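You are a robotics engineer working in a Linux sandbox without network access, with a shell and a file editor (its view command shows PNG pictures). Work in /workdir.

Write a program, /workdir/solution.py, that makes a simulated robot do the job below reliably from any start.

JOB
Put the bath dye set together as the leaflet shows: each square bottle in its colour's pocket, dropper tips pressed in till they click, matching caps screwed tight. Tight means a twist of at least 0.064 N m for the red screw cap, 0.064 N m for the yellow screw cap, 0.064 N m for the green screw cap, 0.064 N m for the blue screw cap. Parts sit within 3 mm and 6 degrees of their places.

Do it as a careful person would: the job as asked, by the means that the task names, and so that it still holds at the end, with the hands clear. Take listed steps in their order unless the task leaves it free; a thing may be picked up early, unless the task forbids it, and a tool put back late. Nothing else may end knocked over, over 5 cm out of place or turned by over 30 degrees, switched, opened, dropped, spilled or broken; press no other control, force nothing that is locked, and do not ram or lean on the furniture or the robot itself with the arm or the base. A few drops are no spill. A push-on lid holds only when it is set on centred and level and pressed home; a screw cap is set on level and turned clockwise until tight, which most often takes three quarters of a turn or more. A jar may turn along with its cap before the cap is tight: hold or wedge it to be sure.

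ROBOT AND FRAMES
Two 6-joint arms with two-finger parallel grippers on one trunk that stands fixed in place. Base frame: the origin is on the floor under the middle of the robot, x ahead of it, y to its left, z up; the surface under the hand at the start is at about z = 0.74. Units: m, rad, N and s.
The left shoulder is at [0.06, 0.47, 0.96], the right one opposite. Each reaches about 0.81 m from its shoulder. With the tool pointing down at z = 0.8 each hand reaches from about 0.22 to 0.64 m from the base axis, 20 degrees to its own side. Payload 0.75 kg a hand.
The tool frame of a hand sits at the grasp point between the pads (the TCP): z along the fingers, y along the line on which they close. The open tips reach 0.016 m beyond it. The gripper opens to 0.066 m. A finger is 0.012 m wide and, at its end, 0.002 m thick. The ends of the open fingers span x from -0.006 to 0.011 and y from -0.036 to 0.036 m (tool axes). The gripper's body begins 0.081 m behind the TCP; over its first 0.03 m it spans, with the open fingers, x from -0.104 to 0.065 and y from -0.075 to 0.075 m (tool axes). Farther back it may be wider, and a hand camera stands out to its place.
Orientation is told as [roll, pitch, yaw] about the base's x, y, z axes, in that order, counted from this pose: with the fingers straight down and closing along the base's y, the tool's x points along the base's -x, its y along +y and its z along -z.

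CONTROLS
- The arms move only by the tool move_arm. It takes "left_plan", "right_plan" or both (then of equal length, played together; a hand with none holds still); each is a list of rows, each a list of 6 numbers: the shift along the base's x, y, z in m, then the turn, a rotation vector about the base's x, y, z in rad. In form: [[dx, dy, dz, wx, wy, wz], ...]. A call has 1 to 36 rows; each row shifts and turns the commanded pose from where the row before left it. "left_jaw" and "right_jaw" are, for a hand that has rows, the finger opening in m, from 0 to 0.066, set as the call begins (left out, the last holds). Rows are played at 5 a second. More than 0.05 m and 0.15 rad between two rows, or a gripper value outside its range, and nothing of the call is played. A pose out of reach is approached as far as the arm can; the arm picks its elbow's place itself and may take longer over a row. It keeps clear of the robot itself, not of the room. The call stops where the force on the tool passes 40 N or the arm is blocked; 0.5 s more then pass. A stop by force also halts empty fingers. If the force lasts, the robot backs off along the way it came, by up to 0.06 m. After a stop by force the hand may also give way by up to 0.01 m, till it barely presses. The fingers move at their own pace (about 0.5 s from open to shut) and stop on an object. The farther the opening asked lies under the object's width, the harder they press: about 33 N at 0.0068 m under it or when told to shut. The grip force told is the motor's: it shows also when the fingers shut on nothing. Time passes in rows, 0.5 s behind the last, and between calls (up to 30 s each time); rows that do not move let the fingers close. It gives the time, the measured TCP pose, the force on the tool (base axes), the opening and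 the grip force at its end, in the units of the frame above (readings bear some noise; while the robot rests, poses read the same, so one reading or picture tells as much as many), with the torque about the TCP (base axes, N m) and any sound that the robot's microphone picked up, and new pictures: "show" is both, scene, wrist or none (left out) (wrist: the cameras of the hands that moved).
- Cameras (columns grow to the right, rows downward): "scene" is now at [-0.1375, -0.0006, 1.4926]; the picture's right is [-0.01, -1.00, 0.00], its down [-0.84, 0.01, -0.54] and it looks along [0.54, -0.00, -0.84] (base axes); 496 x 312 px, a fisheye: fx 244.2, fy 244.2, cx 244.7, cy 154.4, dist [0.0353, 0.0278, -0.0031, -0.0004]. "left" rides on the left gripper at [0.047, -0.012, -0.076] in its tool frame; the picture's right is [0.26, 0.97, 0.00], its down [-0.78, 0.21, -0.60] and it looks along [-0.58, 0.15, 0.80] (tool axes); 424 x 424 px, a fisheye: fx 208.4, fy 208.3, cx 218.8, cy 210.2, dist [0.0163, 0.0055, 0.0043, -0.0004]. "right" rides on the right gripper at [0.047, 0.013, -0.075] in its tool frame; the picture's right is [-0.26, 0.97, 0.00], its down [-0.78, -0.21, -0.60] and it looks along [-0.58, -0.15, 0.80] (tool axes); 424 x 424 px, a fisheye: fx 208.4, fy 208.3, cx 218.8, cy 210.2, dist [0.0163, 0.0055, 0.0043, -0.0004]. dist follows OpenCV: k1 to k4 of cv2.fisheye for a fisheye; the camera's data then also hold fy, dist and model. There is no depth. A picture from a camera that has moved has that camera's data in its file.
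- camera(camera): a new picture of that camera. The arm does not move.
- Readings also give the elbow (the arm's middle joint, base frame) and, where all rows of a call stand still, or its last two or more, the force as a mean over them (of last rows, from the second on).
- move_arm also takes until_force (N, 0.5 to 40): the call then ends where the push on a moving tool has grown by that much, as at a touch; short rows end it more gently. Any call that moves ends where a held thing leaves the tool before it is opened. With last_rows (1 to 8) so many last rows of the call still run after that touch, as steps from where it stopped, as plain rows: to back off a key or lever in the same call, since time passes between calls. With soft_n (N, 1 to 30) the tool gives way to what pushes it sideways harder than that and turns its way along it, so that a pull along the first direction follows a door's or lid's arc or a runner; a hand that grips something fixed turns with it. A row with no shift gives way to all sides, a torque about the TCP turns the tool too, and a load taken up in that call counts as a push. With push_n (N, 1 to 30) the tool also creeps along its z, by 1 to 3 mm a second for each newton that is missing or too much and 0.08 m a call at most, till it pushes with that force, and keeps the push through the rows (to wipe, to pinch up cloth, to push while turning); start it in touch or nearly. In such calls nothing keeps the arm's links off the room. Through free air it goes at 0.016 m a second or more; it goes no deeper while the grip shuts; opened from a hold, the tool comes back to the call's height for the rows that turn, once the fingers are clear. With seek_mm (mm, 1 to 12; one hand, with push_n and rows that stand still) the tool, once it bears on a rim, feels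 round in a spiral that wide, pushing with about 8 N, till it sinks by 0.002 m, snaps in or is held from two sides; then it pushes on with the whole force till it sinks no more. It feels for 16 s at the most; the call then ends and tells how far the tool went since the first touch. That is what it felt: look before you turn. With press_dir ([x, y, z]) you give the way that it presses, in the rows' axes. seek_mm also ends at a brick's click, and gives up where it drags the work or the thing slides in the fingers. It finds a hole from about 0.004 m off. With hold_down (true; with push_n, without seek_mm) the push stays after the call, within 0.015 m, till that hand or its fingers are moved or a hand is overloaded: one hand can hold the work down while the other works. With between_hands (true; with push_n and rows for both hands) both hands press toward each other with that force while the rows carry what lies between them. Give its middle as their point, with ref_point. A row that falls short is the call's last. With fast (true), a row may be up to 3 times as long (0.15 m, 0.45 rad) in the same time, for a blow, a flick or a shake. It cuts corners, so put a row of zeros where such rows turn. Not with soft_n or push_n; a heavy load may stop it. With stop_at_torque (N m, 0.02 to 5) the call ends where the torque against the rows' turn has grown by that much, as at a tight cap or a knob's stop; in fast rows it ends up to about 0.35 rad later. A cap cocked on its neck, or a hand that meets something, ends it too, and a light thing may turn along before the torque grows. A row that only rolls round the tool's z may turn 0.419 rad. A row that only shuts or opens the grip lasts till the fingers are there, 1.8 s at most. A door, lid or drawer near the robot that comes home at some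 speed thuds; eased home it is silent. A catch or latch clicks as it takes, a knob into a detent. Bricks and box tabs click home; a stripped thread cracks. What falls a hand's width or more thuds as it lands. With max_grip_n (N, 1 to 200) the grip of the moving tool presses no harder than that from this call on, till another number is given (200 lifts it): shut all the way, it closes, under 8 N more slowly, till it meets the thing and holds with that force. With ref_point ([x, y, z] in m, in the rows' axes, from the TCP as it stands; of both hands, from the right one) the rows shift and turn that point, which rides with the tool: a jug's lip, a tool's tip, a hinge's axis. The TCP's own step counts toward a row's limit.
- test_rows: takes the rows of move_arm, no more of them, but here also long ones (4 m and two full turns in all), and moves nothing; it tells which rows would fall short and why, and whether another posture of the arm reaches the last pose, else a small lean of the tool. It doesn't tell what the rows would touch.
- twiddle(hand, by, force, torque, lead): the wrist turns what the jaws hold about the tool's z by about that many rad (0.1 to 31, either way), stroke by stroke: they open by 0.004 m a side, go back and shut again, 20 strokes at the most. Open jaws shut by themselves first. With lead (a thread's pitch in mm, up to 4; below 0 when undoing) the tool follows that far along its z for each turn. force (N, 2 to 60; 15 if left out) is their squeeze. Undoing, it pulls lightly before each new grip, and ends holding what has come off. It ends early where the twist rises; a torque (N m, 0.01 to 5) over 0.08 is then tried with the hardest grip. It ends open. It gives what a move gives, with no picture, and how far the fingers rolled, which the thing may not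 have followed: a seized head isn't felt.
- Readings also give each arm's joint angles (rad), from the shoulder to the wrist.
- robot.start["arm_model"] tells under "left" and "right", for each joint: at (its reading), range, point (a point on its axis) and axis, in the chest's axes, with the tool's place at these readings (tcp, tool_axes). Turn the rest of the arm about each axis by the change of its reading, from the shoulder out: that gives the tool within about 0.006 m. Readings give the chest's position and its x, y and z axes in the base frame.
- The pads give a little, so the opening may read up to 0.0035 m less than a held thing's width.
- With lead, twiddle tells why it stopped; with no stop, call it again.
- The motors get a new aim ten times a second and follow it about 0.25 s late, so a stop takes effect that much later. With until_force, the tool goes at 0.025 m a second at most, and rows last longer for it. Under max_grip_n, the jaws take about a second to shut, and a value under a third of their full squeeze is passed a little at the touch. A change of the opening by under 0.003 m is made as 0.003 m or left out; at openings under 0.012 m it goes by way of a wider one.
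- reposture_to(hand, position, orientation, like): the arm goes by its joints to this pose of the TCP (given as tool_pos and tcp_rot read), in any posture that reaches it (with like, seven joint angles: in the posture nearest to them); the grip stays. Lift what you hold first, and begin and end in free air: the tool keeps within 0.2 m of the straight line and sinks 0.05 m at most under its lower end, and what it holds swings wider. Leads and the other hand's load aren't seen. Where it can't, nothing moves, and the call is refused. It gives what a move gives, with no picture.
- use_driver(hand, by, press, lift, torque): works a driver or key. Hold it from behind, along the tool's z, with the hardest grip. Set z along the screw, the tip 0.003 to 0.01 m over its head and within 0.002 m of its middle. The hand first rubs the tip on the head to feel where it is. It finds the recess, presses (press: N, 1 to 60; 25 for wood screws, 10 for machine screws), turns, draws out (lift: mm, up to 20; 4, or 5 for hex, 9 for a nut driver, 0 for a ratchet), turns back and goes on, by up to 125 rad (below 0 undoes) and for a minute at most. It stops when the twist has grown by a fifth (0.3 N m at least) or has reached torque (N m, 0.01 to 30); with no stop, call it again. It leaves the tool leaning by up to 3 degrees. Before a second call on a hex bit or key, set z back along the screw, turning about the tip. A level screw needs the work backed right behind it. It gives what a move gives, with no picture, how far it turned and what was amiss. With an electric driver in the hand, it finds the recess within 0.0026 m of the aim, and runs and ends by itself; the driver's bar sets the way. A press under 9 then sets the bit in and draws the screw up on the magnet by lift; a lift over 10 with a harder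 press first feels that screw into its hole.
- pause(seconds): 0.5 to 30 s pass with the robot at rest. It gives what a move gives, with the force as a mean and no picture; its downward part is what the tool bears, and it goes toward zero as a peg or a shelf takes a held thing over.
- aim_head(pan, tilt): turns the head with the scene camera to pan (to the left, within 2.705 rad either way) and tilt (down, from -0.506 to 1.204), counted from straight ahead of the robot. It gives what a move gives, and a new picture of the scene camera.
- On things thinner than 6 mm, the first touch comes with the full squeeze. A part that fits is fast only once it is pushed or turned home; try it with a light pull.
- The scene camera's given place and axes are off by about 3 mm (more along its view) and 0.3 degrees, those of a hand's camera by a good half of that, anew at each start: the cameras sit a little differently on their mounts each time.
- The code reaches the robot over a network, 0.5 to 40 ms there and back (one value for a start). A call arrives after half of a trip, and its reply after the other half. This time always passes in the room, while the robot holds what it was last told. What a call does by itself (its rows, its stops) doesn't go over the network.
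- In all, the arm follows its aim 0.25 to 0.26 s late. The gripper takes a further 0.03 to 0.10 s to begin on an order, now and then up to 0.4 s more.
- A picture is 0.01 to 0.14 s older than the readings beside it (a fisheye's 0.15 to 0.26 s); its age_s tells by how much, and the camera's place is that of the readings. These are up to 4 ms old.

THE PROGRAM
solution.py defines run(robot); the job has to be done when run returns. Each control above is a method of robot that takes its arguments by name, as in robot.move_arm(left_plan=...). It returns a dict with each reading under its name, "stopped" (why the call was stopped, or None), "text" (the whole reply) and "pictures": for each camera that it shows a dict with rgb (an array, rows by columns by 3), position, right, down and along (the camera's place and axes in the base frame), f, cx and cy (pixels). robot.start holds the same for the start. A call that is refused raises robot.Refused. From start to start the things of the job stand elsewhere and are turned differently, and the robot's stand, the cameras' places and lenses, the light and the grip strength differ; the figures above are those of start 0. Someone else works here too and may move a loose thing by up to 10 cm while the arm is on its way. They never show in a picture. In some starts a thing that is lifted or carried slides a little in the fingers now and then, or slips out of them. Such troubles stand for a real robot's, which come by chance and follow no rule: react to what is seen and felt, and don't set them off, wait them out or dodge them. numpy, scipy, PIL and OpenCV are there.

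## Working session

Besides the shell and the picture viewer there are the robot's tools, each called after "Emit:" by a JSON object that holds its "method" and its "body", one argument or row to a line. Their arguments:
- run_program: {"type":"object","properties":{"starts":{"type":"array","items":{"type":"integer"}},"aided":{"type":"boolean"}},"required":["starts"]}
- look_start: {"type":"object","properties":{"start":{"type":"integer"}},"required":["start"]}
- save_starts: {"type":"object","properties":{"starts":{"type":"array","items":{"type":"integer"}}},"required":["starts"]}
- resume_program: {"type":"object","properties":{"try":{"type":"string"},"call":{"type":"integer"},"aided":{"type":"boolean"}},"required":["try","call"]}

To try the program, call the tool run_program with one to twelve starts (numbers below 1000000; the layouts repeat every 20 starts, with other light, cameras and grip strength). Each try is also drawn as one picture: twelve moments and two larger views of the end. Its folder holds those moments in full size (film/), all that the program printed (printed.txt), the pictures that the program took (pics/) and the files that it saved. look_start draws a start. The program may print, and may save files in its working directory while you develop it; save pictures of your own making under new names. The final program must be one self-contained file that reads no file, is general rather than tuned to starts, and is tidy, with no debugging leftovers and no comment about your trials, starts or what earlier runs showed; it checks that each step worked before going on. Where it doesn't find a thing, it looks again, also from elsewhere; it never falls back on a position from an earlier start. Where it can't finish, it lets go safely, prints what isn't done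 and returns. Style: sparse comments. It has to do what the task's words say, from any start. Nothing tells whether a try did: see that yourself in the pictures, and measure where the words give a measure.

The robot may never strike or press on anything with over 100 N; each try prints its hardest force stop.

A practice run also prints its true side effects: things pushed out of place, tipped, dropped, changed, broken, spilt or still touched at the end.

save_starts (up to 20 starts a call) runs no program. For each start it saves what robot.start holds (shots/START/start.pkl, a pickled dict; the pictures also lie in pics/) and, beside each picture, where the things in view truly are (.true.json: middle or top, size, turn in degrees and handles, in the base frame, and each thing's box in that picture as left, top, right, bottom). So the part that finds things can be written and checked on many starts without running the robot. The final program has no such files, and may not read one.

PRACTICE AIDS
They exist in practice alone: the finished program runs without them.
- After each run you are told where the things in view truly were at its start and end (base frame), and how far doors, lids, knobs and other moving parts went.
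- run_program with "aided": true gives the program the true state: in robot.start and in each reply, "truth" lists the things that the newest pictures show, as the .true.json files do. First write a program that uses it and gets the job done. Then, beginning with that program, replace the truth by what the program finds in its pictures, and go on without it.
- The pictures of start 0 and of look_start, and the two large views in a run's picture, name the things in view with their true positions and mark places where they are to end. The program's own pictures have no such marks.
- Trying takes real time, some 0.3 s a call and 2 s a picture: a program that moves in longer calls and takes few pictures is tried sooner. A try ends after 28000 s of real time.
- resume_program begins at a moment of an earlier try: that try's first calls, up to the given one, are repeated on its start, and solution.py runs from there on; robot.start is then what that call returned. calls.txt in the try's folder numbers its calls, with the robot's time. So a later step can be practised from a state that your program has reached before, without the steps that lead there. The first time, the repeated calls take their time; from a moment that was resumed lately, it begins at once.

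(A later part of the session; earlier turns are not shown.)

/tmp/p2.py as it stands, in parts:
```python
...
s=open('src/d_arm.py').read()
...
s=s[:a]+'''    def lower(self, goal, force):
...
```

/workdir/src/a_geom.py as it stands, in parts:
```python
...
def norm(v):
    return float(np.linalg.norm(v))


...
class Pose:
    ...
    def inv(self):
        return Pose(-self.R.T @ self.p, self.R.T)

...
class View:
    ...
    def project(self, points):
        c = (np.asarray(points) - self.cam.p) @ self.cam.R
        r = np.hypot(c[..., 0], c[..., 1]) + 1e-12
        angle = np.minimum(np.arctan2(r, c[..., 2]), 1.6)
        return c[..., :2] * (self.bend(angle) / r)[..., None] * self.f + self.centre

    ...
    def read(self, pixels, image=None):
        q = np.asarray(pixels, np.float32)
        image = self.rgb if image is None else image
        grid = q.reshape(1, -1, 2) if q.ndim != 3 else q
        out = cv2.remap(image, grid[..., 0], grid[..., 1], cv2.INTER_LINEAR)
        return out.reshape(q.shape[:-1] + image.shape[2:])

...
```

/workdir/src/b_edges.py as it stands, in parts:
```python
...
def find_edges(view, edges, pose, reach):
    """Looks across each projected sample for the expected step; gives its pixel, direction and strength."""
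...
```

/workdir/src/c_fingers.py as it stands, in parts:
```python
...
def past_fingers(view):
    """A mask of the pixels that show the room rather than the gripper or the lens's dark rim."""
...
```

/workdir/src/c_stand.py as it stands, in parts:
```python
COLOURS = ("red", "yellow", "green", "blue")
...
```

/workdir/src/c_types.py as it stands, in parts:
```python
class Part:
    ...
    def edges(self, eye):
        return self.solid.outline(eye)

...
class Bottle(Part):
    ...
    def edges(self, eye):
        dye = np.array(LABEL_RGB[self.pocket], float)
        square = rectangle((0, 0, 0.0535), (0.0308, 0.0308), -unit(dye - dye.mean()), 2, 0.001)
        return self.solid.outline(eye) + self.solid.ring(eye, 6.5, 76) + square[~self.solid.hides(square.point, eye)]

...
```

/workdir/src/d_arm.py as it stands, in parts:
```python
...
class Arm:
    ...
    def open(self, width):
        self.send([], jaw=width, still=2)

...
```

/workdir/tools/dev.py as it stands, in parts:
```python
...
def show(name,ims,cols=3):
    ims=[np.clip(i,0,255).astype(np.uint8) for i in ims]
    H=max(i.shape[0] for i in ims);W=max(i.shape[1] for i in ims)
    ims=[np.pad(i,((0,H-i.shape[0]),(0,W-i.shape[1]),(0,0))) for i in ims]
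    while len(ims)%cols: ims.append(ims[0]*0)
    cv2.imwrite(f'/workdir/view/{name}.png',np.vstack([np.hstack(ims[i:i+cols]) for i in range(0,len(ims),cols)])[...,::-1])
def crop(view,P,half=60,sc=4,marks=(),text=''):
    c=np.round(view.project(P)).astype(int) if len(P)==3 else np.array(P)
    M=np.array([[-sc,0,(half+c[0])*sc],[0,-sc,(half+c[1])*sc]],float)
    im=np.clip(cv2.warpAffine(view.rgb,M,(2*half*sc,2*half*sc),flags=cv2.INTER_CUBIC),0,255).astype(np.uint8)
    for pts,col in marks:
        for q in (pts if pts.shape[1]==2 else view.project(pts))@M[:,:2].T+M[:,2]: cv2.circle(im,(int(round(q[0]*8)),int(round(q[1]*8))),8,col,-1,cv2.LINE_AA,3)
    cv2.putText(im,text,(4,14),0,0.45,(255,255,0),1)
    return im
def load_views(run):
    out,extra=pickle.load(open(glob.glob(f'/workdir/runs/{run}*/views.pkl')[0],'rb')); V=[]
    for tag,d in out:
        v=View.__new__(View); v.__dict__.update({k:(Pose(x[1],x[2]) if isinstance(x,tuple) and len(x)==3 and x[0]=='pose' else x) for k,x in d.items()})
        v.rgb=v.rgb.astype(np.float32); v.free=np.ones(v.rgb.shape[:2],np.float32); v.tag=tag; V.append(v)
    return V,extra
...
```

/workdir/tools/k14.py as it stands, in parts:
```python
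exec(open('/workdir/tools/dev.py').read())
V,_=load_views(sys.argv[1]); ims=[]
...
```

```bash
cd /workdir && grep -n -v "scan\|SNAP" runs/024_start7/printed.txt | cut -c1-190 | sed -n 346,460p | grep -v "fit \|held\|in tool"
```

```text
381:[732 925.4]    settled right p [ 278.1  -265.38  809.5 ] err [ 0.35 -0.04  0.05] [-0.05  0.09 -0.31] F [-3.6, -3.0, 0.1] Mz 0.0 gap 44.0 g 0.0
385:[737 929.9]    settled right p [ 278.19 -265.62  772.91] err [ 0.69 -0.28  0.67] [ 0.06  0.08 -0.02] F [2.0, -0.3, 2.5] Mz 0.02 gap 44.0 g 0.1
386:[738 931.5]    shut right p [ 277.48 -265.6   772.31] F [2.9, 1.1, 9.9] Mz 0.0 gap 26.9 g 24.0
387:[739 933.0] == place right green cap [ 278.5  -265.33  745.23] yaw 180.0
392:[742 937.3]       off centre [-0.36  0.39]
393:[744 940.0]    settled right p [339.68 -60.02 866.74] err [-0.45  0.42 -1.51] [-0.16 -0.07  0.29] F [1.0, 1.5, 1.9] Mz 0.02 gap 26.9 g 24.0
398:[746 941.1]       off centre [-0.65  0.3 ]
399:[746 941.1]    settled right p [339.48 -60.11 866.34] err [-0.46  0.74 -0.49] [-0.19  0.02  0.3 ] F [0.5, 0.5, 1.7] Mz -0.02 gap 26.9 g 24.0
400:[746 941.1]       start foot err [-0.62  0.63 25.01] sag [-1.37 24.61 11.69 -0.25 -3.34 -4.35] play [ 2.85 20.82  7.46  1.73  3.05  2.67]
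401:[747 942.2]       step foot err [-0.08  1.54 24.43] [ 0.05 -0.1  -0.04] F [0.8, 0.6, 1.5] q-aim [-1.5   2.56 12.22  6.2  -7.95 -8.07]
402:[748 943.0]       step foot err [-0.04  1.39 22.12] [-0.06  0.02 -0.04] F [-1.6, -2.1, 0.4] q-aim [ -1.9    1.32  11.42   6.59 -10.38  -8.3 ]
403:[749 943.7]       step foot err [-0.81  0.32 18.59] [-0.45  0.2  -0.03] F [-1.0, -2.0, 1.0] q-aim [-0.76  1.23 13.74  4.09 -8.61 -6.19]
404:[750 944.5]       step foot err [-0.77  0.02 14.48] [-0.68  0.33 -0.02] F [-1.3, -3.0, 0.7] q-aim [-1.59  3.4  11.8   5.1   0.06 -8.32]
405:[751 945.2]       step foot err [-0.58  0.79 12.98] [-0.56  0.32 -0.01] F [-1.1, -2.0, 2.1] q-aim [-1.33  0.58 11.28  5.79  0.51 -8.36]
406:[752 946.0]       step foot err [ 0.02 -0.32  7.68] [-1.06  0.35 -0.4 ] F [-2.9, -4.0, 1.2] q-aim [-1.56  5.69 10.85  1.   -1.   -0.07]
407:[753 946.8]       step foot err [-0.24 -0.12  6.46] [-1.06  0.46 -0.39] F [-3.6, -6.4, 3.9] q-aim [-1.49  2.27 11.39 -0.86  3.27  4.68]
408:[754 947.5]       step foot err [-0.01 -0.02  6.47] [-1.07  0.4  -0.22] F [-3.5, -6.2, 5.2] q-aim [-1.21 -3.45 11.1   0.5   4.22  2.47]
409:[754 947.5]    lowered left 6.5 right p [340.27 -60.34 847.79] err [0.18 0.48 6.47] [-1.07  0.4  -0.22] F [-3.5, -6.2, 5.2] Mz -0.03 gap 26.9 g 23.8
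410:[754 947.5] == screw
411:[755 949.5]    shut right p [340.57 -59.93 847.8 ] F [-4.3, -6.0, 5.6] Mz 0.0 gap 27.3 g 13.2
412:[756 951.3]       bear 2.5 right p [340.65 -59.45 845.08] err [ 0.15  0.9  -2.36] [-0.23  0.11  0.18] F [1.7, 0.8, 2.9] Mz -0.02 gap 27.3 g 10.7 q5 -1.40
413:[757 953.2]       bear 2.5 right p [341.45 -60.08 844.87] err [ 0.46  0.1  -2.21] [-0.13  0.1  -0.07] F [-1.2, -0.7, 2.6] Mz 0.05 gap 27.3 g 11.3 q5 -0.65
414:[758 955.0]       bear 2.5 right p [341.85 -59.97 844.47] err [ 0.39  0.42 -2.25] [-0.3  -0.09  0.21] F [-0.3, 1.0, 6.6] Mz 0.01 gap 27.3 g 10.6 q5 0.10
415:[759 956.7]       bear 2.5 right p [341.85 -60.48 843.96] err [ 0.18  0.39 -2.41] [-0.34  0.02  0.  ] F [-1.1, -0.6, 2.2] Mz 0.02 gap 27.3 g 11.2 q5 0.85
416:[760 958.5]       bear 2.5 right p [341.94 -60.08 843.16] err [ 0.44  1.28 -2.84] [-0.22  0.09  0.37] F [0.4, 1.8, 7.9] Mz 0.03 gap 27.3 g 11.5 q5 1.59
417:[761 960.3]       bear 2.5 right p [341.14 -60.38 842.25] err [ 0.11  1.22 -3.4 ] [-0.3   0.32  0.24] F [1.3, 2.0, 9.2] Mz 0.03 gap 27.3 g 11.3 q5 2.34
418:[762 961.6]       bear 2.5 right p [340.64 -60.88 841.24] err [-0.04  0.66 -4.17] [-0.34  0.53  0.39] F [1.3, 1.7, 6.6] Mz 0.01 gap 27.3 g 11.1 q5 2.84
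419:[763 963.4]    open right p [340.53 -60.78 841.24] F [0.4, 0.7, -0.1] Mz 0.01 gap 40.3 g 0.0
420:[765 974.2]       bear 0 right p [340.53 -60.65 840.27] err [-0.43  0.24 -5.17] [-0.13  0.12 -0.56] F [-0.8, -1.8, 0.4] Mz -0.01 gap 40.3 g 0.0 q5 -2.89
421:[766 976.9]    shut right p [340.14 -60.97 840.15] F [0.7, 0.3, 4.0] Mz 0.01 gap 27.4 g 8.9
422:[767 978.8]       bear 2.5 right p [340.04 -60.86 839.75] err [-0.92  0.03 -5.34] [-0.28  0.32  0.08] F [0.1, -0.5, 0.8] Mz 0.01 gap 27.4 g 8.8 q5 -2.15
423:[768 980.6]       bear 2.5 right p [340.04 -60.76 839.55] err [-0.92  0.13 -5.18] [-0.28  0.33 -0.03] F [-1.0, -1.0, 0.1] Mz -0.01 gap 27.4 g 8.7 q5 -1.40
424:[769 982.3]       bear 2.5 right p [340.44 -60.85 839.26] err [-0.52  0.04 -5.11] [-0.31  0.17  0.29] F [0.0, 0.1, 0.8] Mz 0.05 gap 27.4 g 9.4 q5 -0.65
425:[770 984.1]       bear 2.5 right p [340.43 -60.65 838.87] err [-0.52  0.24 -5.15] [-0.27  0.14  0.28] F [-0.2, -0.1, 1.2] Mz 0.07 gap 27.4 g 9.0 q5 0.10
426:[771 985.9]       bear 2.5 right p [340.43 -60.45 838.46] err [-0.53  0.44 -5.19] [-0.22  0.16  0.13] F [-0.2, -0.4, 1.5] Mz 0.03 gap 27.4 g 9.1 q5 0.85
427:[772 987.6]       bear 2.5 right p [340.52 -60.34 838.28] err [-0.44  0.56 -5.02] [-0.18  0.02  0.15] F [0.1, 1.0, 5.0] Mz 0.05 gap 27.4 g 9.5 q5 1.60
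428:[773 989.4]       bear 2.5 right p [340.72 -60.33 837.98] err [-0.24  0.56 -4.96] [-0.17  0.05  0.25] F [-0.2, 0.5, 4.2] Mz 0.04 gap 27.4 g 9.0 q5 2.35
429:[774 990.8]       bear 2.5 right p [340.71 -60.32 837.49] err [-0.25  0.57 -5.21] [-0.08 -0.03  0.13] F [1.2, 1.6, 5.6] Mz 0.0 gap 27.4 g 9.0 q5 2.85
430:[775 993.0]    open right p [340.71 -60.22 837.49] F [-0.4, 0.1, 0.3] Mz 0.01 gap 40.4 g 0.0
431:[777 1003.8]       bear 0 right p [341.33 -61.03 837.17] err [ 0.37 -0.14 -5.53] [-0.25  0.09 -0.68] F [1.7, 1.5, 1.2] Mz 0.01 gap 40.4 g 0.1 q5 -2.89
432:[778 1006.5]    shut right p [341.13 -60.93 836.87] F [0.6, -0.3, 1.8] Mz 0.0 gap 27.3 g 9.2
433:[779 1008.4]       bear 2.5 right p [341.02 -60.71 836.19] err [ 0.06  0.19 -6.15] [-0.22 -0.08  0.25] F [2.1, 1.9, 6.7] Mz -0.01 gap 27.3 g 9.4 q5 -2.14
434:[780 1010.2]       bear 2.5 right p [340.83 -61.03 835.97] err [-0.13 -0.13 -6.01] [-0.31  0.13  0.31] F [0.7, 0.0, 4.7] Mz 0.02 gap 27.3 g 9.8 q5 -1.40
435:[781 1012.0]       bear 2.5 right p [340.63 -60.93 835.76] err [-0.33 -0.04 -6.07] [-0.32  0.17  0.97] F [-1.0, -1.6, 4.3] Mz 0.23 gap 26.9 g 11.9 q5 -0.66
436:[785 1016.1]    tight? True
437:[787 1018.0]    open right p [340.32 -59.85 835.65] F [0.8, 1.0, 0.3] Mz 0.05 gap 39.8 g 0.0
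439:[788 1019.6] == pick right blue cap [ 275.08 -388.05  744.  ] yaw 0.0
443:[793 1027.3]    settled right p [ 278.19 -386.77  808.69] err [ 2.04 -0.87 -1.69] [ 0.01 -0.48 -0.18] F [-4.2, -1.9, 1.7] Mz 0.0 gap 43.8 g 0.1
447:[797 1031.2]    settled right p [ 276.22 -385.65  771.64] err [ 0.01  0.19 -0.15] [-0.19  0.11 -0.06] F [2.2, 1.4, 3.2] Mz 0.0 gap 43.8 g 0.0
448:[798 1032.8]    shut right p [ 275.92 -385.91  771.16] F [2.2, 1.2, 8.2] Mz -0.04 gap 26.9 g 23.9
449:[799 1034.4] == place right blue cap [ 277.21 -385.84  744.79] yaw -180.0
454:[802 1039.1]       off centre [-0.69  0.67]
455:[804 1042.1]    settled right p [ 337.4  -121.26  866.91] err [ 0.36  0.77 -0.23] [ 0.3  -0.11 -0.15] F [0.8, 0.9, 2.7] Mz 0.03 gap 26.9 g 24.3
460:[806 1043.1]       off centre [-0.69  0.67]
461:[807 1044.4]    settled right p [ 336.39 -123.33  864.23] err [ 0.    0.14 -0.09] [ 0.02 -0.31 -0.13] F [5.3, 5.5, -0.9] Mz 0.01 gap 26.9 g 24.0
462:[807 1044.4]       start foot err [ 0.01 -0.09 25.42] sag [  0.91  28.81  13.17  -3.25 -10.81   2.54] play [ 2.87 20.76  7.44  1.73  3.08  2.66]
463:[808 1045.1]       step foot err [ 0.2   0.72 24.52] [ 0.25 -0.31 -0.13] F [-0.3, -0.7, 1.9] q-aim [  0.48   7.31  14.06  -1.36 -11.87   5.79]
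464:[809 1046.0]       step foot err [-0.88 -0.2  18.77] [-0.26  0.11  0.18] F [-0.2, -1.6, 0.5] q-aim [ 1.38 13.23 13.65  0.29 -9.97  1.75]
465:[810 1046.7]       step foot err [-0.17  0.57 16.67] [-0.14  0.05  0.18] F [-1.7, -2.2, 2.5] q-aim [ 0.5  11.44 12.71  1.91 -7.5  -5.41]
466:[811 1047.5]       step foot err [ 0.26  1.35 14.89] [-0.03 -0.06  0.19] F [-0.5, -0.8, 1.3] q-aim [  1.39   8.33  13.85   0.61 -12.47  -3.98]
467:[812 1048.2]       step foot err [-0.36  0.27 11.05] [-0.41  0.24 -0.09] F [-3.0, -3.6, 1.2] q-aim [  0.53   9.94  13.64   1.67 -15.66  -0.57]
468:[813 1049.0]       step foot err [-0.84 -0.39  7.43] [-0.8   0.43 -0.13] F [-4.1, -4.1, 2.2] q-aim [ 1.66 11.71 12.54 -1.11 -4.14  6.23]
469:[814 1049.7]       step foot err [-0.44  0.13  7.33] [-0.74  0.42 -0.13] F [-5.3, -6.1, 6.5] q-aim [ 0.65  6.47 10.92  1.31  0.04  5.79]
470:[814 1049.7]    lowered left 7.3 right p [ 336.27 -122.77  846.16] err [-0.25  0.47  7.34] [-0.74  0.42 -0.13] F [-5.3, -6.1, 6.5] Mz 0.0 gap 26.9 g 24.0
471:[814 1049.7] == screw
472:[815 1051.6]    shut right p [ 336.66 -122.16  846.36] F [-4.6, -5.5, 6.2] Mz -0.02 gap 27.3 g 12.0
473:[816 1053.5]       bear 2.5 right p [ 336.95 -121.69  845.94] err [0.41 0.62 0.15] [0.16 0.17 0.41] F [-2.9, -2.0, 4.8] Mz 0.06 gap 27.3 g 12.9 q5 -1.48
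474:[817 1055.4]       bear 2.5 right p [ 337.85 -121.91  845.64] err [0.68 0.22 0.2 ] [0.28 0.11 0.4 ] F [-1.4, -2.0, 4.9] Mz 0.0 gap 27.3 g 12.7 q5 -0.74
475:[818 1057.1]       bear 2.5 right p [ 338.34 -121.81  845.24] err [0.59 0.63 0.16] [ 0.28 -0.02  0.44] F [-1.5, -2.1, 6.7] Mz -0.01 gap 27.3 g 12.6 q5 0.01
476:[819 1058.9]       bear 2.5 right p [ 338.74 -122.11  844.84] err [0.77 0.94 0.12] [0.13 0.03 0.33] F [-0.1, -0.6, 7.3] Mz 0.02 gap 27.3 g 12.4 q5 0.76
477:[820 1060.7]       bear 2.5 right p [ 338.63 -121.89  844.05] err [ 0.92  1.76 -0.31] [0.12 0.06 0.13] F [-0.8, -0.3, 10.7] Mz 0.03 gap 27.4 g 11.8 q5 1.51
478:[821 1062.5]       bear 2.5 right p [ 337.62 -122.15  842.57] err [ 0.51  1.76 -1.44] [0.04 0.01 0.47] F [-1.0, -0.1, 6.9] Mz 0.03 gap 27.3 g 12.0 q5 2.26
479:[822 1064.0]       bear 2.5 right p [ 337.63 -122.26  842.26] err [ 1.04  1.51 -1.45] [0.1  0.16 0.4 ] F [-0.5, -0.5, 6.0] Mz -0.01 gap 27.3 g 12.8 q5 2.89
480:[823 1066.0]    open right p [ 337.53 -122.26  842.26] F [0.5, 0.7, 0.1] Mz 0.01 gap 40.3 g 0.0
481:[825 1076.8]       bear 0 right p [ 336.76 -123.89  840.11] err [-0.32 -0.87 -4.59] [-0.31  0.46 -0.46] F [-3.5, -4.8, 0.0] Mz -0.01 gap 40.3 g 0.2 q5 -2.85
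482:[826 1079.4]    shut right p [ 336.25 -122.97  840.02] F [-2.7, -2.1, 1.5] Mz 0.01 gap 27.4 g 9.8
483:[827 1081.5]       bear 2.5 right p [ 336.15 -122.57  839.81] err [-0.93  0.45 -4.53] [-0.28  0.44  0.19] F [-1.7, -1.6, 2.8] Mz 0.02 gap 27.4 g 9.3 q5 -2.11
484:[828 1083.2]       bear 2.5 right p [ 336.84 -121.97  839.82] err [-0.24  1.05 -4.16] [-0.09  0.38  0.6 ] F [-0.5, 1.2, 2.1] Mz 0.01 gap 27.4 g 9.2 q5 -1.37
485:[829 1085.0]       bear 2.5 right p [ 337.13 -121.86  839.33] err [ 0.05  1.16 -4.29] [0.01 0.26 0.35] F [0.6, 1.0, 4.3] Mz -0.01 gap 27.4 g 8.9 q5 -0.61
486:[830 1086.8]       bear 2.5 right p [ 337.62 -122.15  838.65] err [ 0.54  0.87 -4.62] [0.08 0.11 0.4 ] F [0.3, 1.0, 4.0] Mz 0.01 gap 27.4 g 8.9 q5 0.13
487:[831 1088.6]       bear 2.5 right p [ 337.62 -122.55  838.05] err [ 0.54  0.48 -4.86] [-0.    0.08 -0.04] F [0.5, 2.0, 7.9] Mz 0.01 gap 27.4 g 9.0 q5 0.89
488:[832 1090.3]       bear 2.5 right p [ 337.62 -122.62  837.86] err [ 0.54  0.4  -4.69] [-0.12 -0.05  0.32] F [0.1, -1.7, 6.0] Mz 0.06 gap 27.4 g 9.2 q5 1.64
489:[833 1092.1]       bear 2.5 right p [ 337.52 -122.55  837.44] err [ 0.44  0.47 -4.75] [0.08 0.15 0.19] F [0.1, 0.8, 8.0] Mz 0.04 gap 27.4 g 9.0 q5 2.39
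490:[834 1093.5]       bear 2.5 right p [ 337.41 -122.44  837.24] err [ 0.33  0.58 -4.71] [0.08 0.15 0.47] F [-2.0, -2.0, 5.0] Mz 0.06 gap 27.4 g 9.2 q5 2.88
491:[835 1095.4]    open right p [ 337.31 -122.45  837.24] F [0.8, 1.0, 0.8] Mz 0.02 gap 40.4 g 0.1
492:[837 1106.3]       bear 0 right p [ 336.72 -122.74  835.42] err [-0.36  0.28 -6.53] [-0.16  0.36 -0.45] F [-0.9, -1.6, 0.1] Mz 0.0 gap 40.4 g 0.0 q5 -2.86
493:[838 1109.0]    shut right p [ 337.03 -122.63  835.53] F [-0.6, -1.4, 2.0] Mz -0.01 gap 27.4 g 8.7
494:[839 1110.9]       bear 2.5 right p [ 337.13 -122.53  835.33] err [ 0.05  0.49 -6.27] [-0.2   0.32  0.42] F [1.4, 1.0, 0.7] Mz -0.01 gap 27.4 g 9.4 q5 -2.12
495:[840 1112.6]       bear 2.5 right p [ 337.32 -122.45  835.02] err [ 0.24  0.57 -6.22] [0.01 0.41 1.  ] F [-0.8, -1.8, 2.8] Mz 0.1 gap 27.4 g 8.9 q5 -1.39
496:[844 1116.8]    tight? False
497:[845 1118.5]       bear 2.5 right p [ 337.35 -123.95  834.52] err [ 0.27 -0.92 -6.63] [-0.37  0.4   1.26] F [-1.0, -2.1, 4.2] Mz 0.17 gap 27.1 g 11.9 q5 -0.64
498:[849 1122.7]    tight? False
```

```bash
cd /workdir && for r in 012 013 014 015 016; do echo == $r; wc -l runs/${r}_start7/printed.txt; done; grep -n -i "mz\|twist\|torque" runs/016_start7/printed.txt | cut -c1-200 | tail -70
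```

```text
== 012
60 runs/012_start7/printed.txt
== 013
15 runs/013_start7/printed.txt
== 014
55 runs/014_start7/printed.txt
== 015
50 runs/015_start7/printed.txt
== 016
31 runs/016_start7/printed.txt
```

```bash
cd /workdir && cat runs/014_start7/printed.txt runs/015_start7/printed.txt runs/016_start7/printed.txt | cut -c1-210
```

```text
  spot cap 122 156 [ 273.68 -446.07  745.44] [ 0.   -0.27 -0.  ] in tool [  0.53  -0.45 101.79]
  spot cap 93 155 [ 273.54 -445.61  743.24] [-0.03 -0.12 -0.  ] in tool [ 1.05  0.66 65.89]
163.3 right  p [ 277.31 -445.21  788.64] err [3.27 0.4  1.4 ] [-0.13 -0.45 -0.07] F [ 4.   0.7 -3.9] M [-0.01, 0.02, 0.04] gap 39.9 g 0.0
  spot cap 126 156 [ 274.64 -445.63  745.14] [-0.25 -0.18 -0.  ] in tool [ 3.01 -0.32 43.48]
165.9 right  p [ 274.52 -444.98  784.08] err [-0.62  0.64 -1.05] [-0.06 -0.04  0.22] F [ 1.6 -0.6  2.9] M [-0.01, 0.0, -0.03] gap 39.9 g 0.0
  spot cap 53 155 [ 274.62 -445.21  745.1 ] [-0.21 -0.14 -0.  ] in tool [-0.07 -0.19 38.98]
167.5 right closed p [ 273.32 -445.2   783.06] F [-0.3 -1.6  4.2] M [0.06, -0.11, -0.03] gap 25.1 g 23.3
169.3 right lifted p [ 272.41 -445.7   821.89] F [-1.   0.7 -4.1] M [0.05, -0.13, -0.01] gap 25.1 g 23.5
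  spot capheld 82 93 [ 273.25 -445.78  784.02] [-0.47 -0.09  0.11] in tool [-0.95  0.01 37.87]
180.0 right  p [341.82   1.22 904.7 ] err [1.87 1.41 3.32] [ 0.52 -0.12  0.06] F [-1.1 -2.2 -2.9] M [0.01, -0.04, 0.01] gap 25.1 g 24.1
  stand 332 528 [2.98 4.3  2.49] [ 0.22 -0.34 -0.15]
  spot over 75 91 [342.81   1.44 867.09] [ 0.4  -0.11  0.06] in tool [-0.91 -0.12 37.61]
184.3 right  p [342.11   4.32 882.67] err [-0.33  0.63 -1.37] [ 0.12  0.16 -0.  ] F [ 5.6 10.2 -0.3] M [-0.06, 0.09, 0.03] gap 25.1 g 23.5
  stand 441 518 [-2.81 -3.27 -1.68] [-0.01  0.22  0.02]
189.3 right  p [339.47   0.8  870.17] err [-0.35  0.38 -0.14] [ 0.19 -0.11  0.12] F [2.1 3.4 1.8] M [-0.08, 0.11, 0.0] gap 25.1 g 24.1
  stand 419 509 [-1.29 -0.04 -0.65] [-0.18  0.02  0.17]
MARK d 189.3
190.2 right down 0.015 p [338.68  -0.18 865.97] err [ 0.35 -0.67 14.41] [ 0.14 -0.11  0.14] F [2.1 4.7 2. ] M [-0.1, 0.07, 0.04] gap 25.1 g 23.5
190.9 right down 0.013 p [338.18  -0.08 865.66] err [-0.15 -0.57 14.11] [ 0.02 -0.06  0.08] F [-2.3 -5.5  0.1] M [0.19, -0.03, -0.02] gap 25.1 g 24.1
191.8 right down 0.011 p [338.96   1.33 865.69] err [ 0.63  0.85 14.13] [ 0.32 -0.33  0.08] F [-1.7 -2.9  0.9] M [-0.04, 0.07, -0.02] gap 25.1 g 24.0
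192.5 right down 0.009 p [339.48  -0.07 863.07] err [ 1.15 -0.55 11.51] [ 0.31 -0.1  -0.08] F [0.7 2.7 1.7] M [-0.12, 0.02, 0.02] gap 25.1 g 23.6
193.2 right down 0.007 p [339.58   0.16 859.47] err [ 1.25 -0.33  7.92] [ 0.03 -0.23 -0.07] F [-5.4 -7.8  0.3] M [0.02, 0.02, 0.0] gap 25.1 g 23.9
194.0 right down 0.005 p [338.87   0.86 858.86] err [0.54 0.37 7.31] [ 0.14 -0.11  0.21] F [0.3 0.2 0.9] M [0.12, -0.09, -0.01] gap 25.1 g 24.6
194.8 right down 0.003 p [338.87   0.86 858.76] err [0.54 0.37 7.21] [ 0.14 -0.11  0.33] F [2.6 2.4 7.9] M [-0.18, 0.08, -0.01] gap 25.0 g 23.5
195.7 right down 0.001 p [340.46   1.28 858.49] err [2.13 0.79 6.94] [ 0.32 -0.44  0.33] F [ 4.7  3.6 10.7] M [-0.3, 0.12, 0.04] gap 25.0 g 24.6
   truth dye stand [0.331, -0.03, 0.757] -94.0 0
   truth yellow stock bottle [0.341, 0.001, 0.788] -93.0 0
   truth yellow screw cap [0.341, 0.001, 0.839] -90.0 0
196.6 right  p [340.76   1.38 858.49] F [3.7 5.9 2.3] M [-0.13, 0.13, -0.03] gap 25.0 g 23.8
MARK e 196.6
201.4 right tw 0.5 p [341.06   1.09 858.4 ] err [2.73 0.6  6.85] [  0.5   -0.45 -28.08] F [2.5 4.2 0.1] M [-0.07, 0.07, -0.01] gap 39.2 g 0.1 fingers rolled: 0.506 strokes: 1
[1.023, 0.791, 0.0, 1.025, 0.016, 1.328, 1.487]
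   truth dye stand [0.331, -0.03, 0.757] -94.0 0
   truth yellow stock bottle [0.341, 0.0, 0.788] -96.0 0
   truth yellow screw cap [0.341, 0.0, 0.839] -118.0 0
207.8 right tw 1.0 p [340.76   1.08 858.9 ] err [2.43 0.6  7.34] [  0.65  -0.11 -85.26] F [-1.8 -2.5 -0.9] M [0.11, -0.08, 0.02] gap 39.2 g 0.1 fingers rolled: 0.995 strokes: 1
[1.023, 0.789, 0.0, 1.025, 0.017, 1.33, 2.484]
   truth dye stand [0.331, -0.03, 0.757] -94.0 0
   truth yellow stock bottle [0.341, 0.0, 0.788] -96.0 0
   truth yellow screw cap [0.341, 0.0, 0.839] -175.0 0
228.9 right tw 2.0 p [340.45   1.79 860.62] err [2.12 1.3  9.06] [  0.72  -0.34 -78.68] F [-3.7 -6.3 -1.7] M [0.09, -0.11, -0.02] gap 39.5 g 0.1 fingers rolled: 2.007 strokes: 2
[1.025, 0.789, 0.0, 1.019, 0.016, 1.335, 2.372]
   truth dye stand [0.331, -0.03, 0.757] -94.0 0
   truth yellow stock bottle [0.342, 0.001, 0.788] -94.0 0
   truth yellow screw cap [0.342, 0.001, 0.838] 75.0 0
257.1 right tw 3.0 p [342.24   2.32 860.16] err [3.91 1.83 8.6 ] [  1.31  -0.52 -98.67] F [-3.  -5.4 -0.4] M [0.14, -0.06, 0.03] gap 55.8 g 0.1 fingers rolled: 3.002 strokes: 3
[1.025, 0.791, 0.0, 1.019, 0.007, 1.328, 2.723]
   truth dye stand [0.331, -0.03, 0.757] -94.0 0
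   truth yellow stock bottle [0.341, 0.0, 0.788] -96.0 0
   truth yellow screw cap [0.341, 0.0, 0.836] -100.0 0
306.8 right tw 6.0 p [341.75   1.54 855.76] err [3.42 1.06 4.2 ] [  0.92  -0.97 -46.63] F [-0.8  0.1  0.2] M [0.09, -0.03, 0.0] gap 38.2 g 0.1 fingers rolled: 5.986 strokes: 4
[1.025, 0.791, 0.0, 1.035, 0.007, 1.312, 1.815]
   truth dye stand [0.331, -0.03, 0.757] -94.0 0
   truth yellow stock bottle [0.342, 0.0, 0.788] -93.0 0
   truth yellow screw cap [0.342, 0.0, 0.833] -76.0 0
308.5 right back p [341.38   0.25 860.16] F [-5.2 -9.1 -0.4] M [0.05, -0.09, 0.01] gap 38.2 g 0.1
320.9 right tw 0.9 p [341.67   0.55 860.66] F [-0.8 -1.5 -0.2] M [0.11, 0.01, -0.03] gap 34.3 g 0.1 fingers rolled: 0.209 strokes: 2 stopped: the twist at the wrist rose to the torque asked for
1.726
   truth dye stand [0.331, -0.03, 0.757] -94.0 0
   truth yellow stock bottle [0.341, 0.0, 0.788] -94.0 0
   truth yellow screw cap [0.341, 0.0, 0.833] -82.0 0
322.5 right back p [340.58   0.68 865.81] F [-5.1 -8.7 -0.1] M [0.06, -0.12, 0.01] gap 34.3 g 0.0
324.1 right shut p [340.78   0.67 865.8 ] F [-2.  -2.7  1.9] M [-0.06, -0.06, 0.01] gap 19.9 g 23.9
325.4 right 0 1.011 p [341.08   0.68 865.91] F [-2.4 -3.8  0.6] M [0.06, 0.02, 0.02] gap 19.9 g 24.2
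326.7 right 1 1.021 p [340.88   0.87 865.8 ] F [-1.6 -3.1  1.9] M [-0.08, -0.01, 0.03] gap 19.8 g 24.3
328.1 right 2 1.049 p [340.67   1.07 865.8 ] F [-1.7 -3.3  1.9] M [-0.06, -0.05, 0.0] gap 19.6 g 24.1
329.4 right 3 1.073 p [340.17   1.37 866.01] F [2.1 4.1 7.5] M [-0.07, 0.1, 0.0] gap 19.5 g 24.1
   truth dye stand [0.331, -0.03, 0.757] -94.0 0
   truth yellow stock bottle [0.341, 0.0, 0.788] -95.0 0
   truth yellow screw cap [0.341, 0.0, 0.833] -83.0 0
330.8 right 4 1.08 p [340.07   1.47 865.99] F [1.  1.7 4.9] M [-0.1, 0.06, 0.01] gap 19.4 g 24.1
332.1 right 5 1.11 p [340.56   1.97 865.91] F [1.5 4.1 9.7] M [-0.2, 0.08, 0.06] gap 19.2 g 23.9
333.5 right 6 1.131 p [340.36   2.08 866.02] F [-1.6 -1.   3.4] M [0.09, 0.01, 0.03] gap 19.2 g 24.0
334.8 right 7 1.152 p [340.06   1.77 866.11] F [-3.4 -5.9  0.2] M [0.16, -0.04, 0.04] gap 19.2 g 24.0
   truth dye stand [0.331, -0.03, 0.757] -94.0 0
   truth yellow stock bottle [0.341, 0.0, 0.788] -96.0 0
   truth yellow screw cap [0.341, 0.001, 0.833] -84.0 0
336.2 right 8 1.169 p [340.35   2.28 866.02] F [2.  4.  9.4] M [-0.22, 0.14, 0.11] gap 19.2 g 24.0
337.7 right 9 1.189 p [340.35   2.29 866.13] F [-0.2  0.   5.3] M [-0.07, -0.01, 0.08] gap 19.1 g 23.6
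339.1 right 10 1.206 p [340.45   2.38 866.02] F [ 0.1 -0.5  5.2] M [0.04, 0.05, 0.07] gap 19.1 g 24.1
340.4 right 11 1.216 p [340.45   2.28 866.01] F [0.3 2.3 6.6] M [-0.1, 0.03, 0.12] gap 19.1 g 24.1
   truth dye stand [0.331, -0.03, 0.757] -94.0 0
   truth yellow stock bottle [0.341, 0.001, 0.788] -97.0 1
   truth yellow screw cap [0.341, 0.001, 0.833] -85.0 1
341.8 right 12 1.243 p [340.45   2.29 866.03] F [-1.1  0.2  4.4] M [0.02, 0.1, 0.07] gap 19.1 g 23.6
343.1 right 13 1.265 p [340.25   2.09 866.13] F [-3.9 -6.6  0.2] M [0.24, -0.09, 0.07] gap 19.1 g 24.1
344.5 right 14 1.285 p [340.15   2.09 866.03] F [-5.  -6.4  0.6] M [0.22, -0.14, 0.09] gap 19.1 g 23.8
345.8 right 15 1.297 p [340.45   2.39 865.93] F [1.2 4.3 9. ] M [-0.23, 0.16, 0.11] gap 19.1 g 24.2
   truth dye stand [0.331, -0.03, 0.757] -94.0 0
   truth yellow stock bottle [0.341, 0.001, 0.788] -97.0 1
   truth yellow screw cap [0.341, 0.001, 0.833] -88.0 1
347.2 right 16 1.321 p [340.55   2.29 866.03] F [1.3 2.5 8.8] M [-0.27, 0.18, 0.12] gap 19.0 g 24.0
348.6 right 17 1.347 p [340.35   2.29 866.03] F [-0.7 -0.6  5.3] M [0.01, 0.06, 0.15] gap 19.0 g 24.1
349.9 right 18 1.356 p [340.55   2.28 866.02] F [-1.7 -2.6  3.8] M [-0.06, -0.03, 0.13] gap 19.0 g 24.1
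351.2 right 19 1.384 p [340.55   2.5  865.94] F [ 1.8  3.3 10.8] M [-0.34, 0.12, 0.12] gap 19.1 g 23.5
   truth dye stand [0.331, -0.03, 0.757] -94.0 0
   truth yellow stock bottle [0.341, 0.001, 0.788] -97.0 1
   truth yellow screw cap [0.341, 0.001, 0.833] -92.0 1
352.6 right 20 1.405 p [340.35   2.19 866.03] F [-3.  -4.5  1.1] M [0.14, -0.12, 0.12] gap 19.1 g 23.9
354.0 right 21 1.415 p [340.44   2.5  865.85] F [ 1.   4.8 11.1] M [-0.19, 0.12, 0.19] gap 19.1 g 24.4
355.3 right 22 1.442 p [340.25   2.   865.84] F [1.2 3.5 5. ] M [-0.06, 0.09, 0.22] gap 19.1 g 23.7
356.6 right 23 1.454 p [340.05   2.1  865.84] F [-0.1  0.4  4.9] M [-0.11, -0.05, 0.25] gap 19.1 g 24.2
   truth dye stand [0.331, -0.03, 0.757] -94.0 0
   truth yellow stock bottle [0.341, 0.0, 0.788] -97.0 0
   truth yellow screw cap [0.341, 0.001, 0.833] -94.0 0
359.2 right pause p [339.75   1.99 865.93] F [0.  0.2 3.3] M [-0.08, -0.02, 0.24] gap 19.1 g 24.5
361.8 right pause p [339.75   1.99 865.93] F [-0.2 -1.4  4.6] M [-0.04, -0.04, 0.23] gap 19.1 g 23.9
364.3 right pause p [339.75   1.89 865.93] F [-1.4 -0.5  3.8] M [-0.04, 0.0, 0.2] gap 19.1 g 24.3
365.6 right 0 1.477 p [339.85   2.2  865.84] F [ 2.3  3.6 10.5] M [-0.32, 0.13, 0.21] gap 19.2 g 24.1
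367.0 right 1 1.497 p [339.85   2.   865.94] F [-6.  -7.   1.6] M [0.13, 0.0, 0.24] gap 19.2 g 24.2
368.3 right 2 1.508 p [339.95   2.1  865.95] F [-0.6  0.4  6.5] M [-0.27, 0.13, 0.3] gap 19.2 g 24.2
369.7 right 3 1.529 p [339.94   2.41 865.85] F [0.7 3.  9.2] M [-0.29, 0.13, 0.26] gap 19.2 g 24.2
   truth dye stand [0.331, -0.03, 0.757] -94.0 0
   truth yellow stock bottle [0.341, 0.001, 0.788] -97.0 0
   truth yellow screw cap [0.342, 0.001, 0.833] -94.0 1
371.1 right 4 1.552 p [339.74   2.51 865.86] F [-0.7  1.2  6.7] M [-0.14, -0.03, 0.31] gap 19.4 g 24.2
372.5 right 5 1.576 p [339.54   2.51 865.85] F [-0.8  0.2  6.1] M [-0.04, 0.08, 0.23] gap 19.4 g 23.9
373.8 right 6 1.6 p [339.44   2.71 865.66] F [0.4 3.6 8. ] M [-0.25, 0.1, 0.22] gap 19.5 g 24.6
375.2 right 7 1.611 p [339.33   2.82 865.57] F [ 1.9  5.1 10.6] M [-0.28, 0.13, 0.29] gap 19.5 g 24.2
   truth dye stand [0.331, -0.03, 0.757] -94.0 0
   truth yellow stock bottle [0.341, 0.0, 0.788] -97.0 0
   truth yellow screw cap [0.342, 0.001, 0.833] -94.0 0
376.5 right 8 1.637 p [338.94   2.71 865.65] F [0.1 4.9 8.7] M [-0.39, 0.2, 0.23] gap 19.5 g 24.5
377.9 right 9 1.662 p [338.63   2.91 865.66] F [-2.7 -2.2  3.6] M [-0.01, 0.09, 0.22] gap 19.5 g 24.0
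379.2 right 10 1.682 p [338.63   3.01 865.66] F [-0.3  2.6  6.5] M [-0.38, 0.17, 0.22] gap 19.5 g 24.3
380.6 right 11 1.705 p [338.43   3.21 865.66] F [-3.5 -1.4  2.2] M [-0.05, 0.04, 0.15] gap 19.4 g 24.0
   truth dye stand [0.331, -0.03, 0.757] -94.0 0
   truth yellow stock bottle [0.341, 0.0, 0.788] -97.0 0
   truth yellow screw cap [0.341, 0.0, 0.833] -94.0 0
381.9 right 12 1.733 p [338.63   3.22 865.77] F [-2.7 -1.7  3.3] M [0.0, 0.05, 0.1] gap 18.0 g 24.2
383.3 right 13 1.758 p [338.22   4.02 865.77] F [-2.6 -3.   2.9] M [0.1, -0.07, 0.0] gap 15.1 g 23.5
384.6 right 14 1.777 p [338.42   3.92 865.87] F [0.1 2.5 4.9] M [-0.06, 0.1, 0.05] gap 14.9 g 24.5
386.0 right 15 1.796 p [338.52   4.02 865.97] F [-0.7  3.4  5.5] M [-0.09, 0.15, 0.05] gap 14.9 g 24.3
   truth dye stand [0.331, -0.03, 0.757] -94.0 0
   truth yellow stock bottle [0.342, -0.001, 0.789] -94.0 3
   truth yellow screw cap [0.344, -0.003, 0.834] -91.0 3
```

```bash
cd /workdir && cat > tools/k15.py <<'EOF'
exec(open('/workdir/tools/dev.py').read())
V,_=load_views(sys.argv[1]); ims=[]
for i in map(int,sys.argv[2:]):
    v=V[i]; v.free=past_fingers(v)
    part=[p for p in [s(c) for s in (Bottle,Tip,Cap) for c in COLOURS] if p.name==v.load][0]
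    lf=[f for f in v.fits if f[0]==part.name][0]; P=Pose(lf[1],lf[2])
    e=part.edges(P.inv()(v.cam.p)); at=v.project(P(e.point)); found,across,strength,seen=find_edges(v,e,P,2)
    good=seen&(strength>3)&(np.linalg.norm(found-at,axis=1)<0.8)
    ims.append(crop(v,P((0,0,0.008)),36,7,[(at[good],(0,255,0)),(at[seen&~good],(255,0,255)),(at[~seen],(0,128,255))],str(i)))
show('f',ims,3)
EOF
python3 tools/k15.py 024 3 6 7 10 11 14 15 18 19
```

```text
(no output)
```

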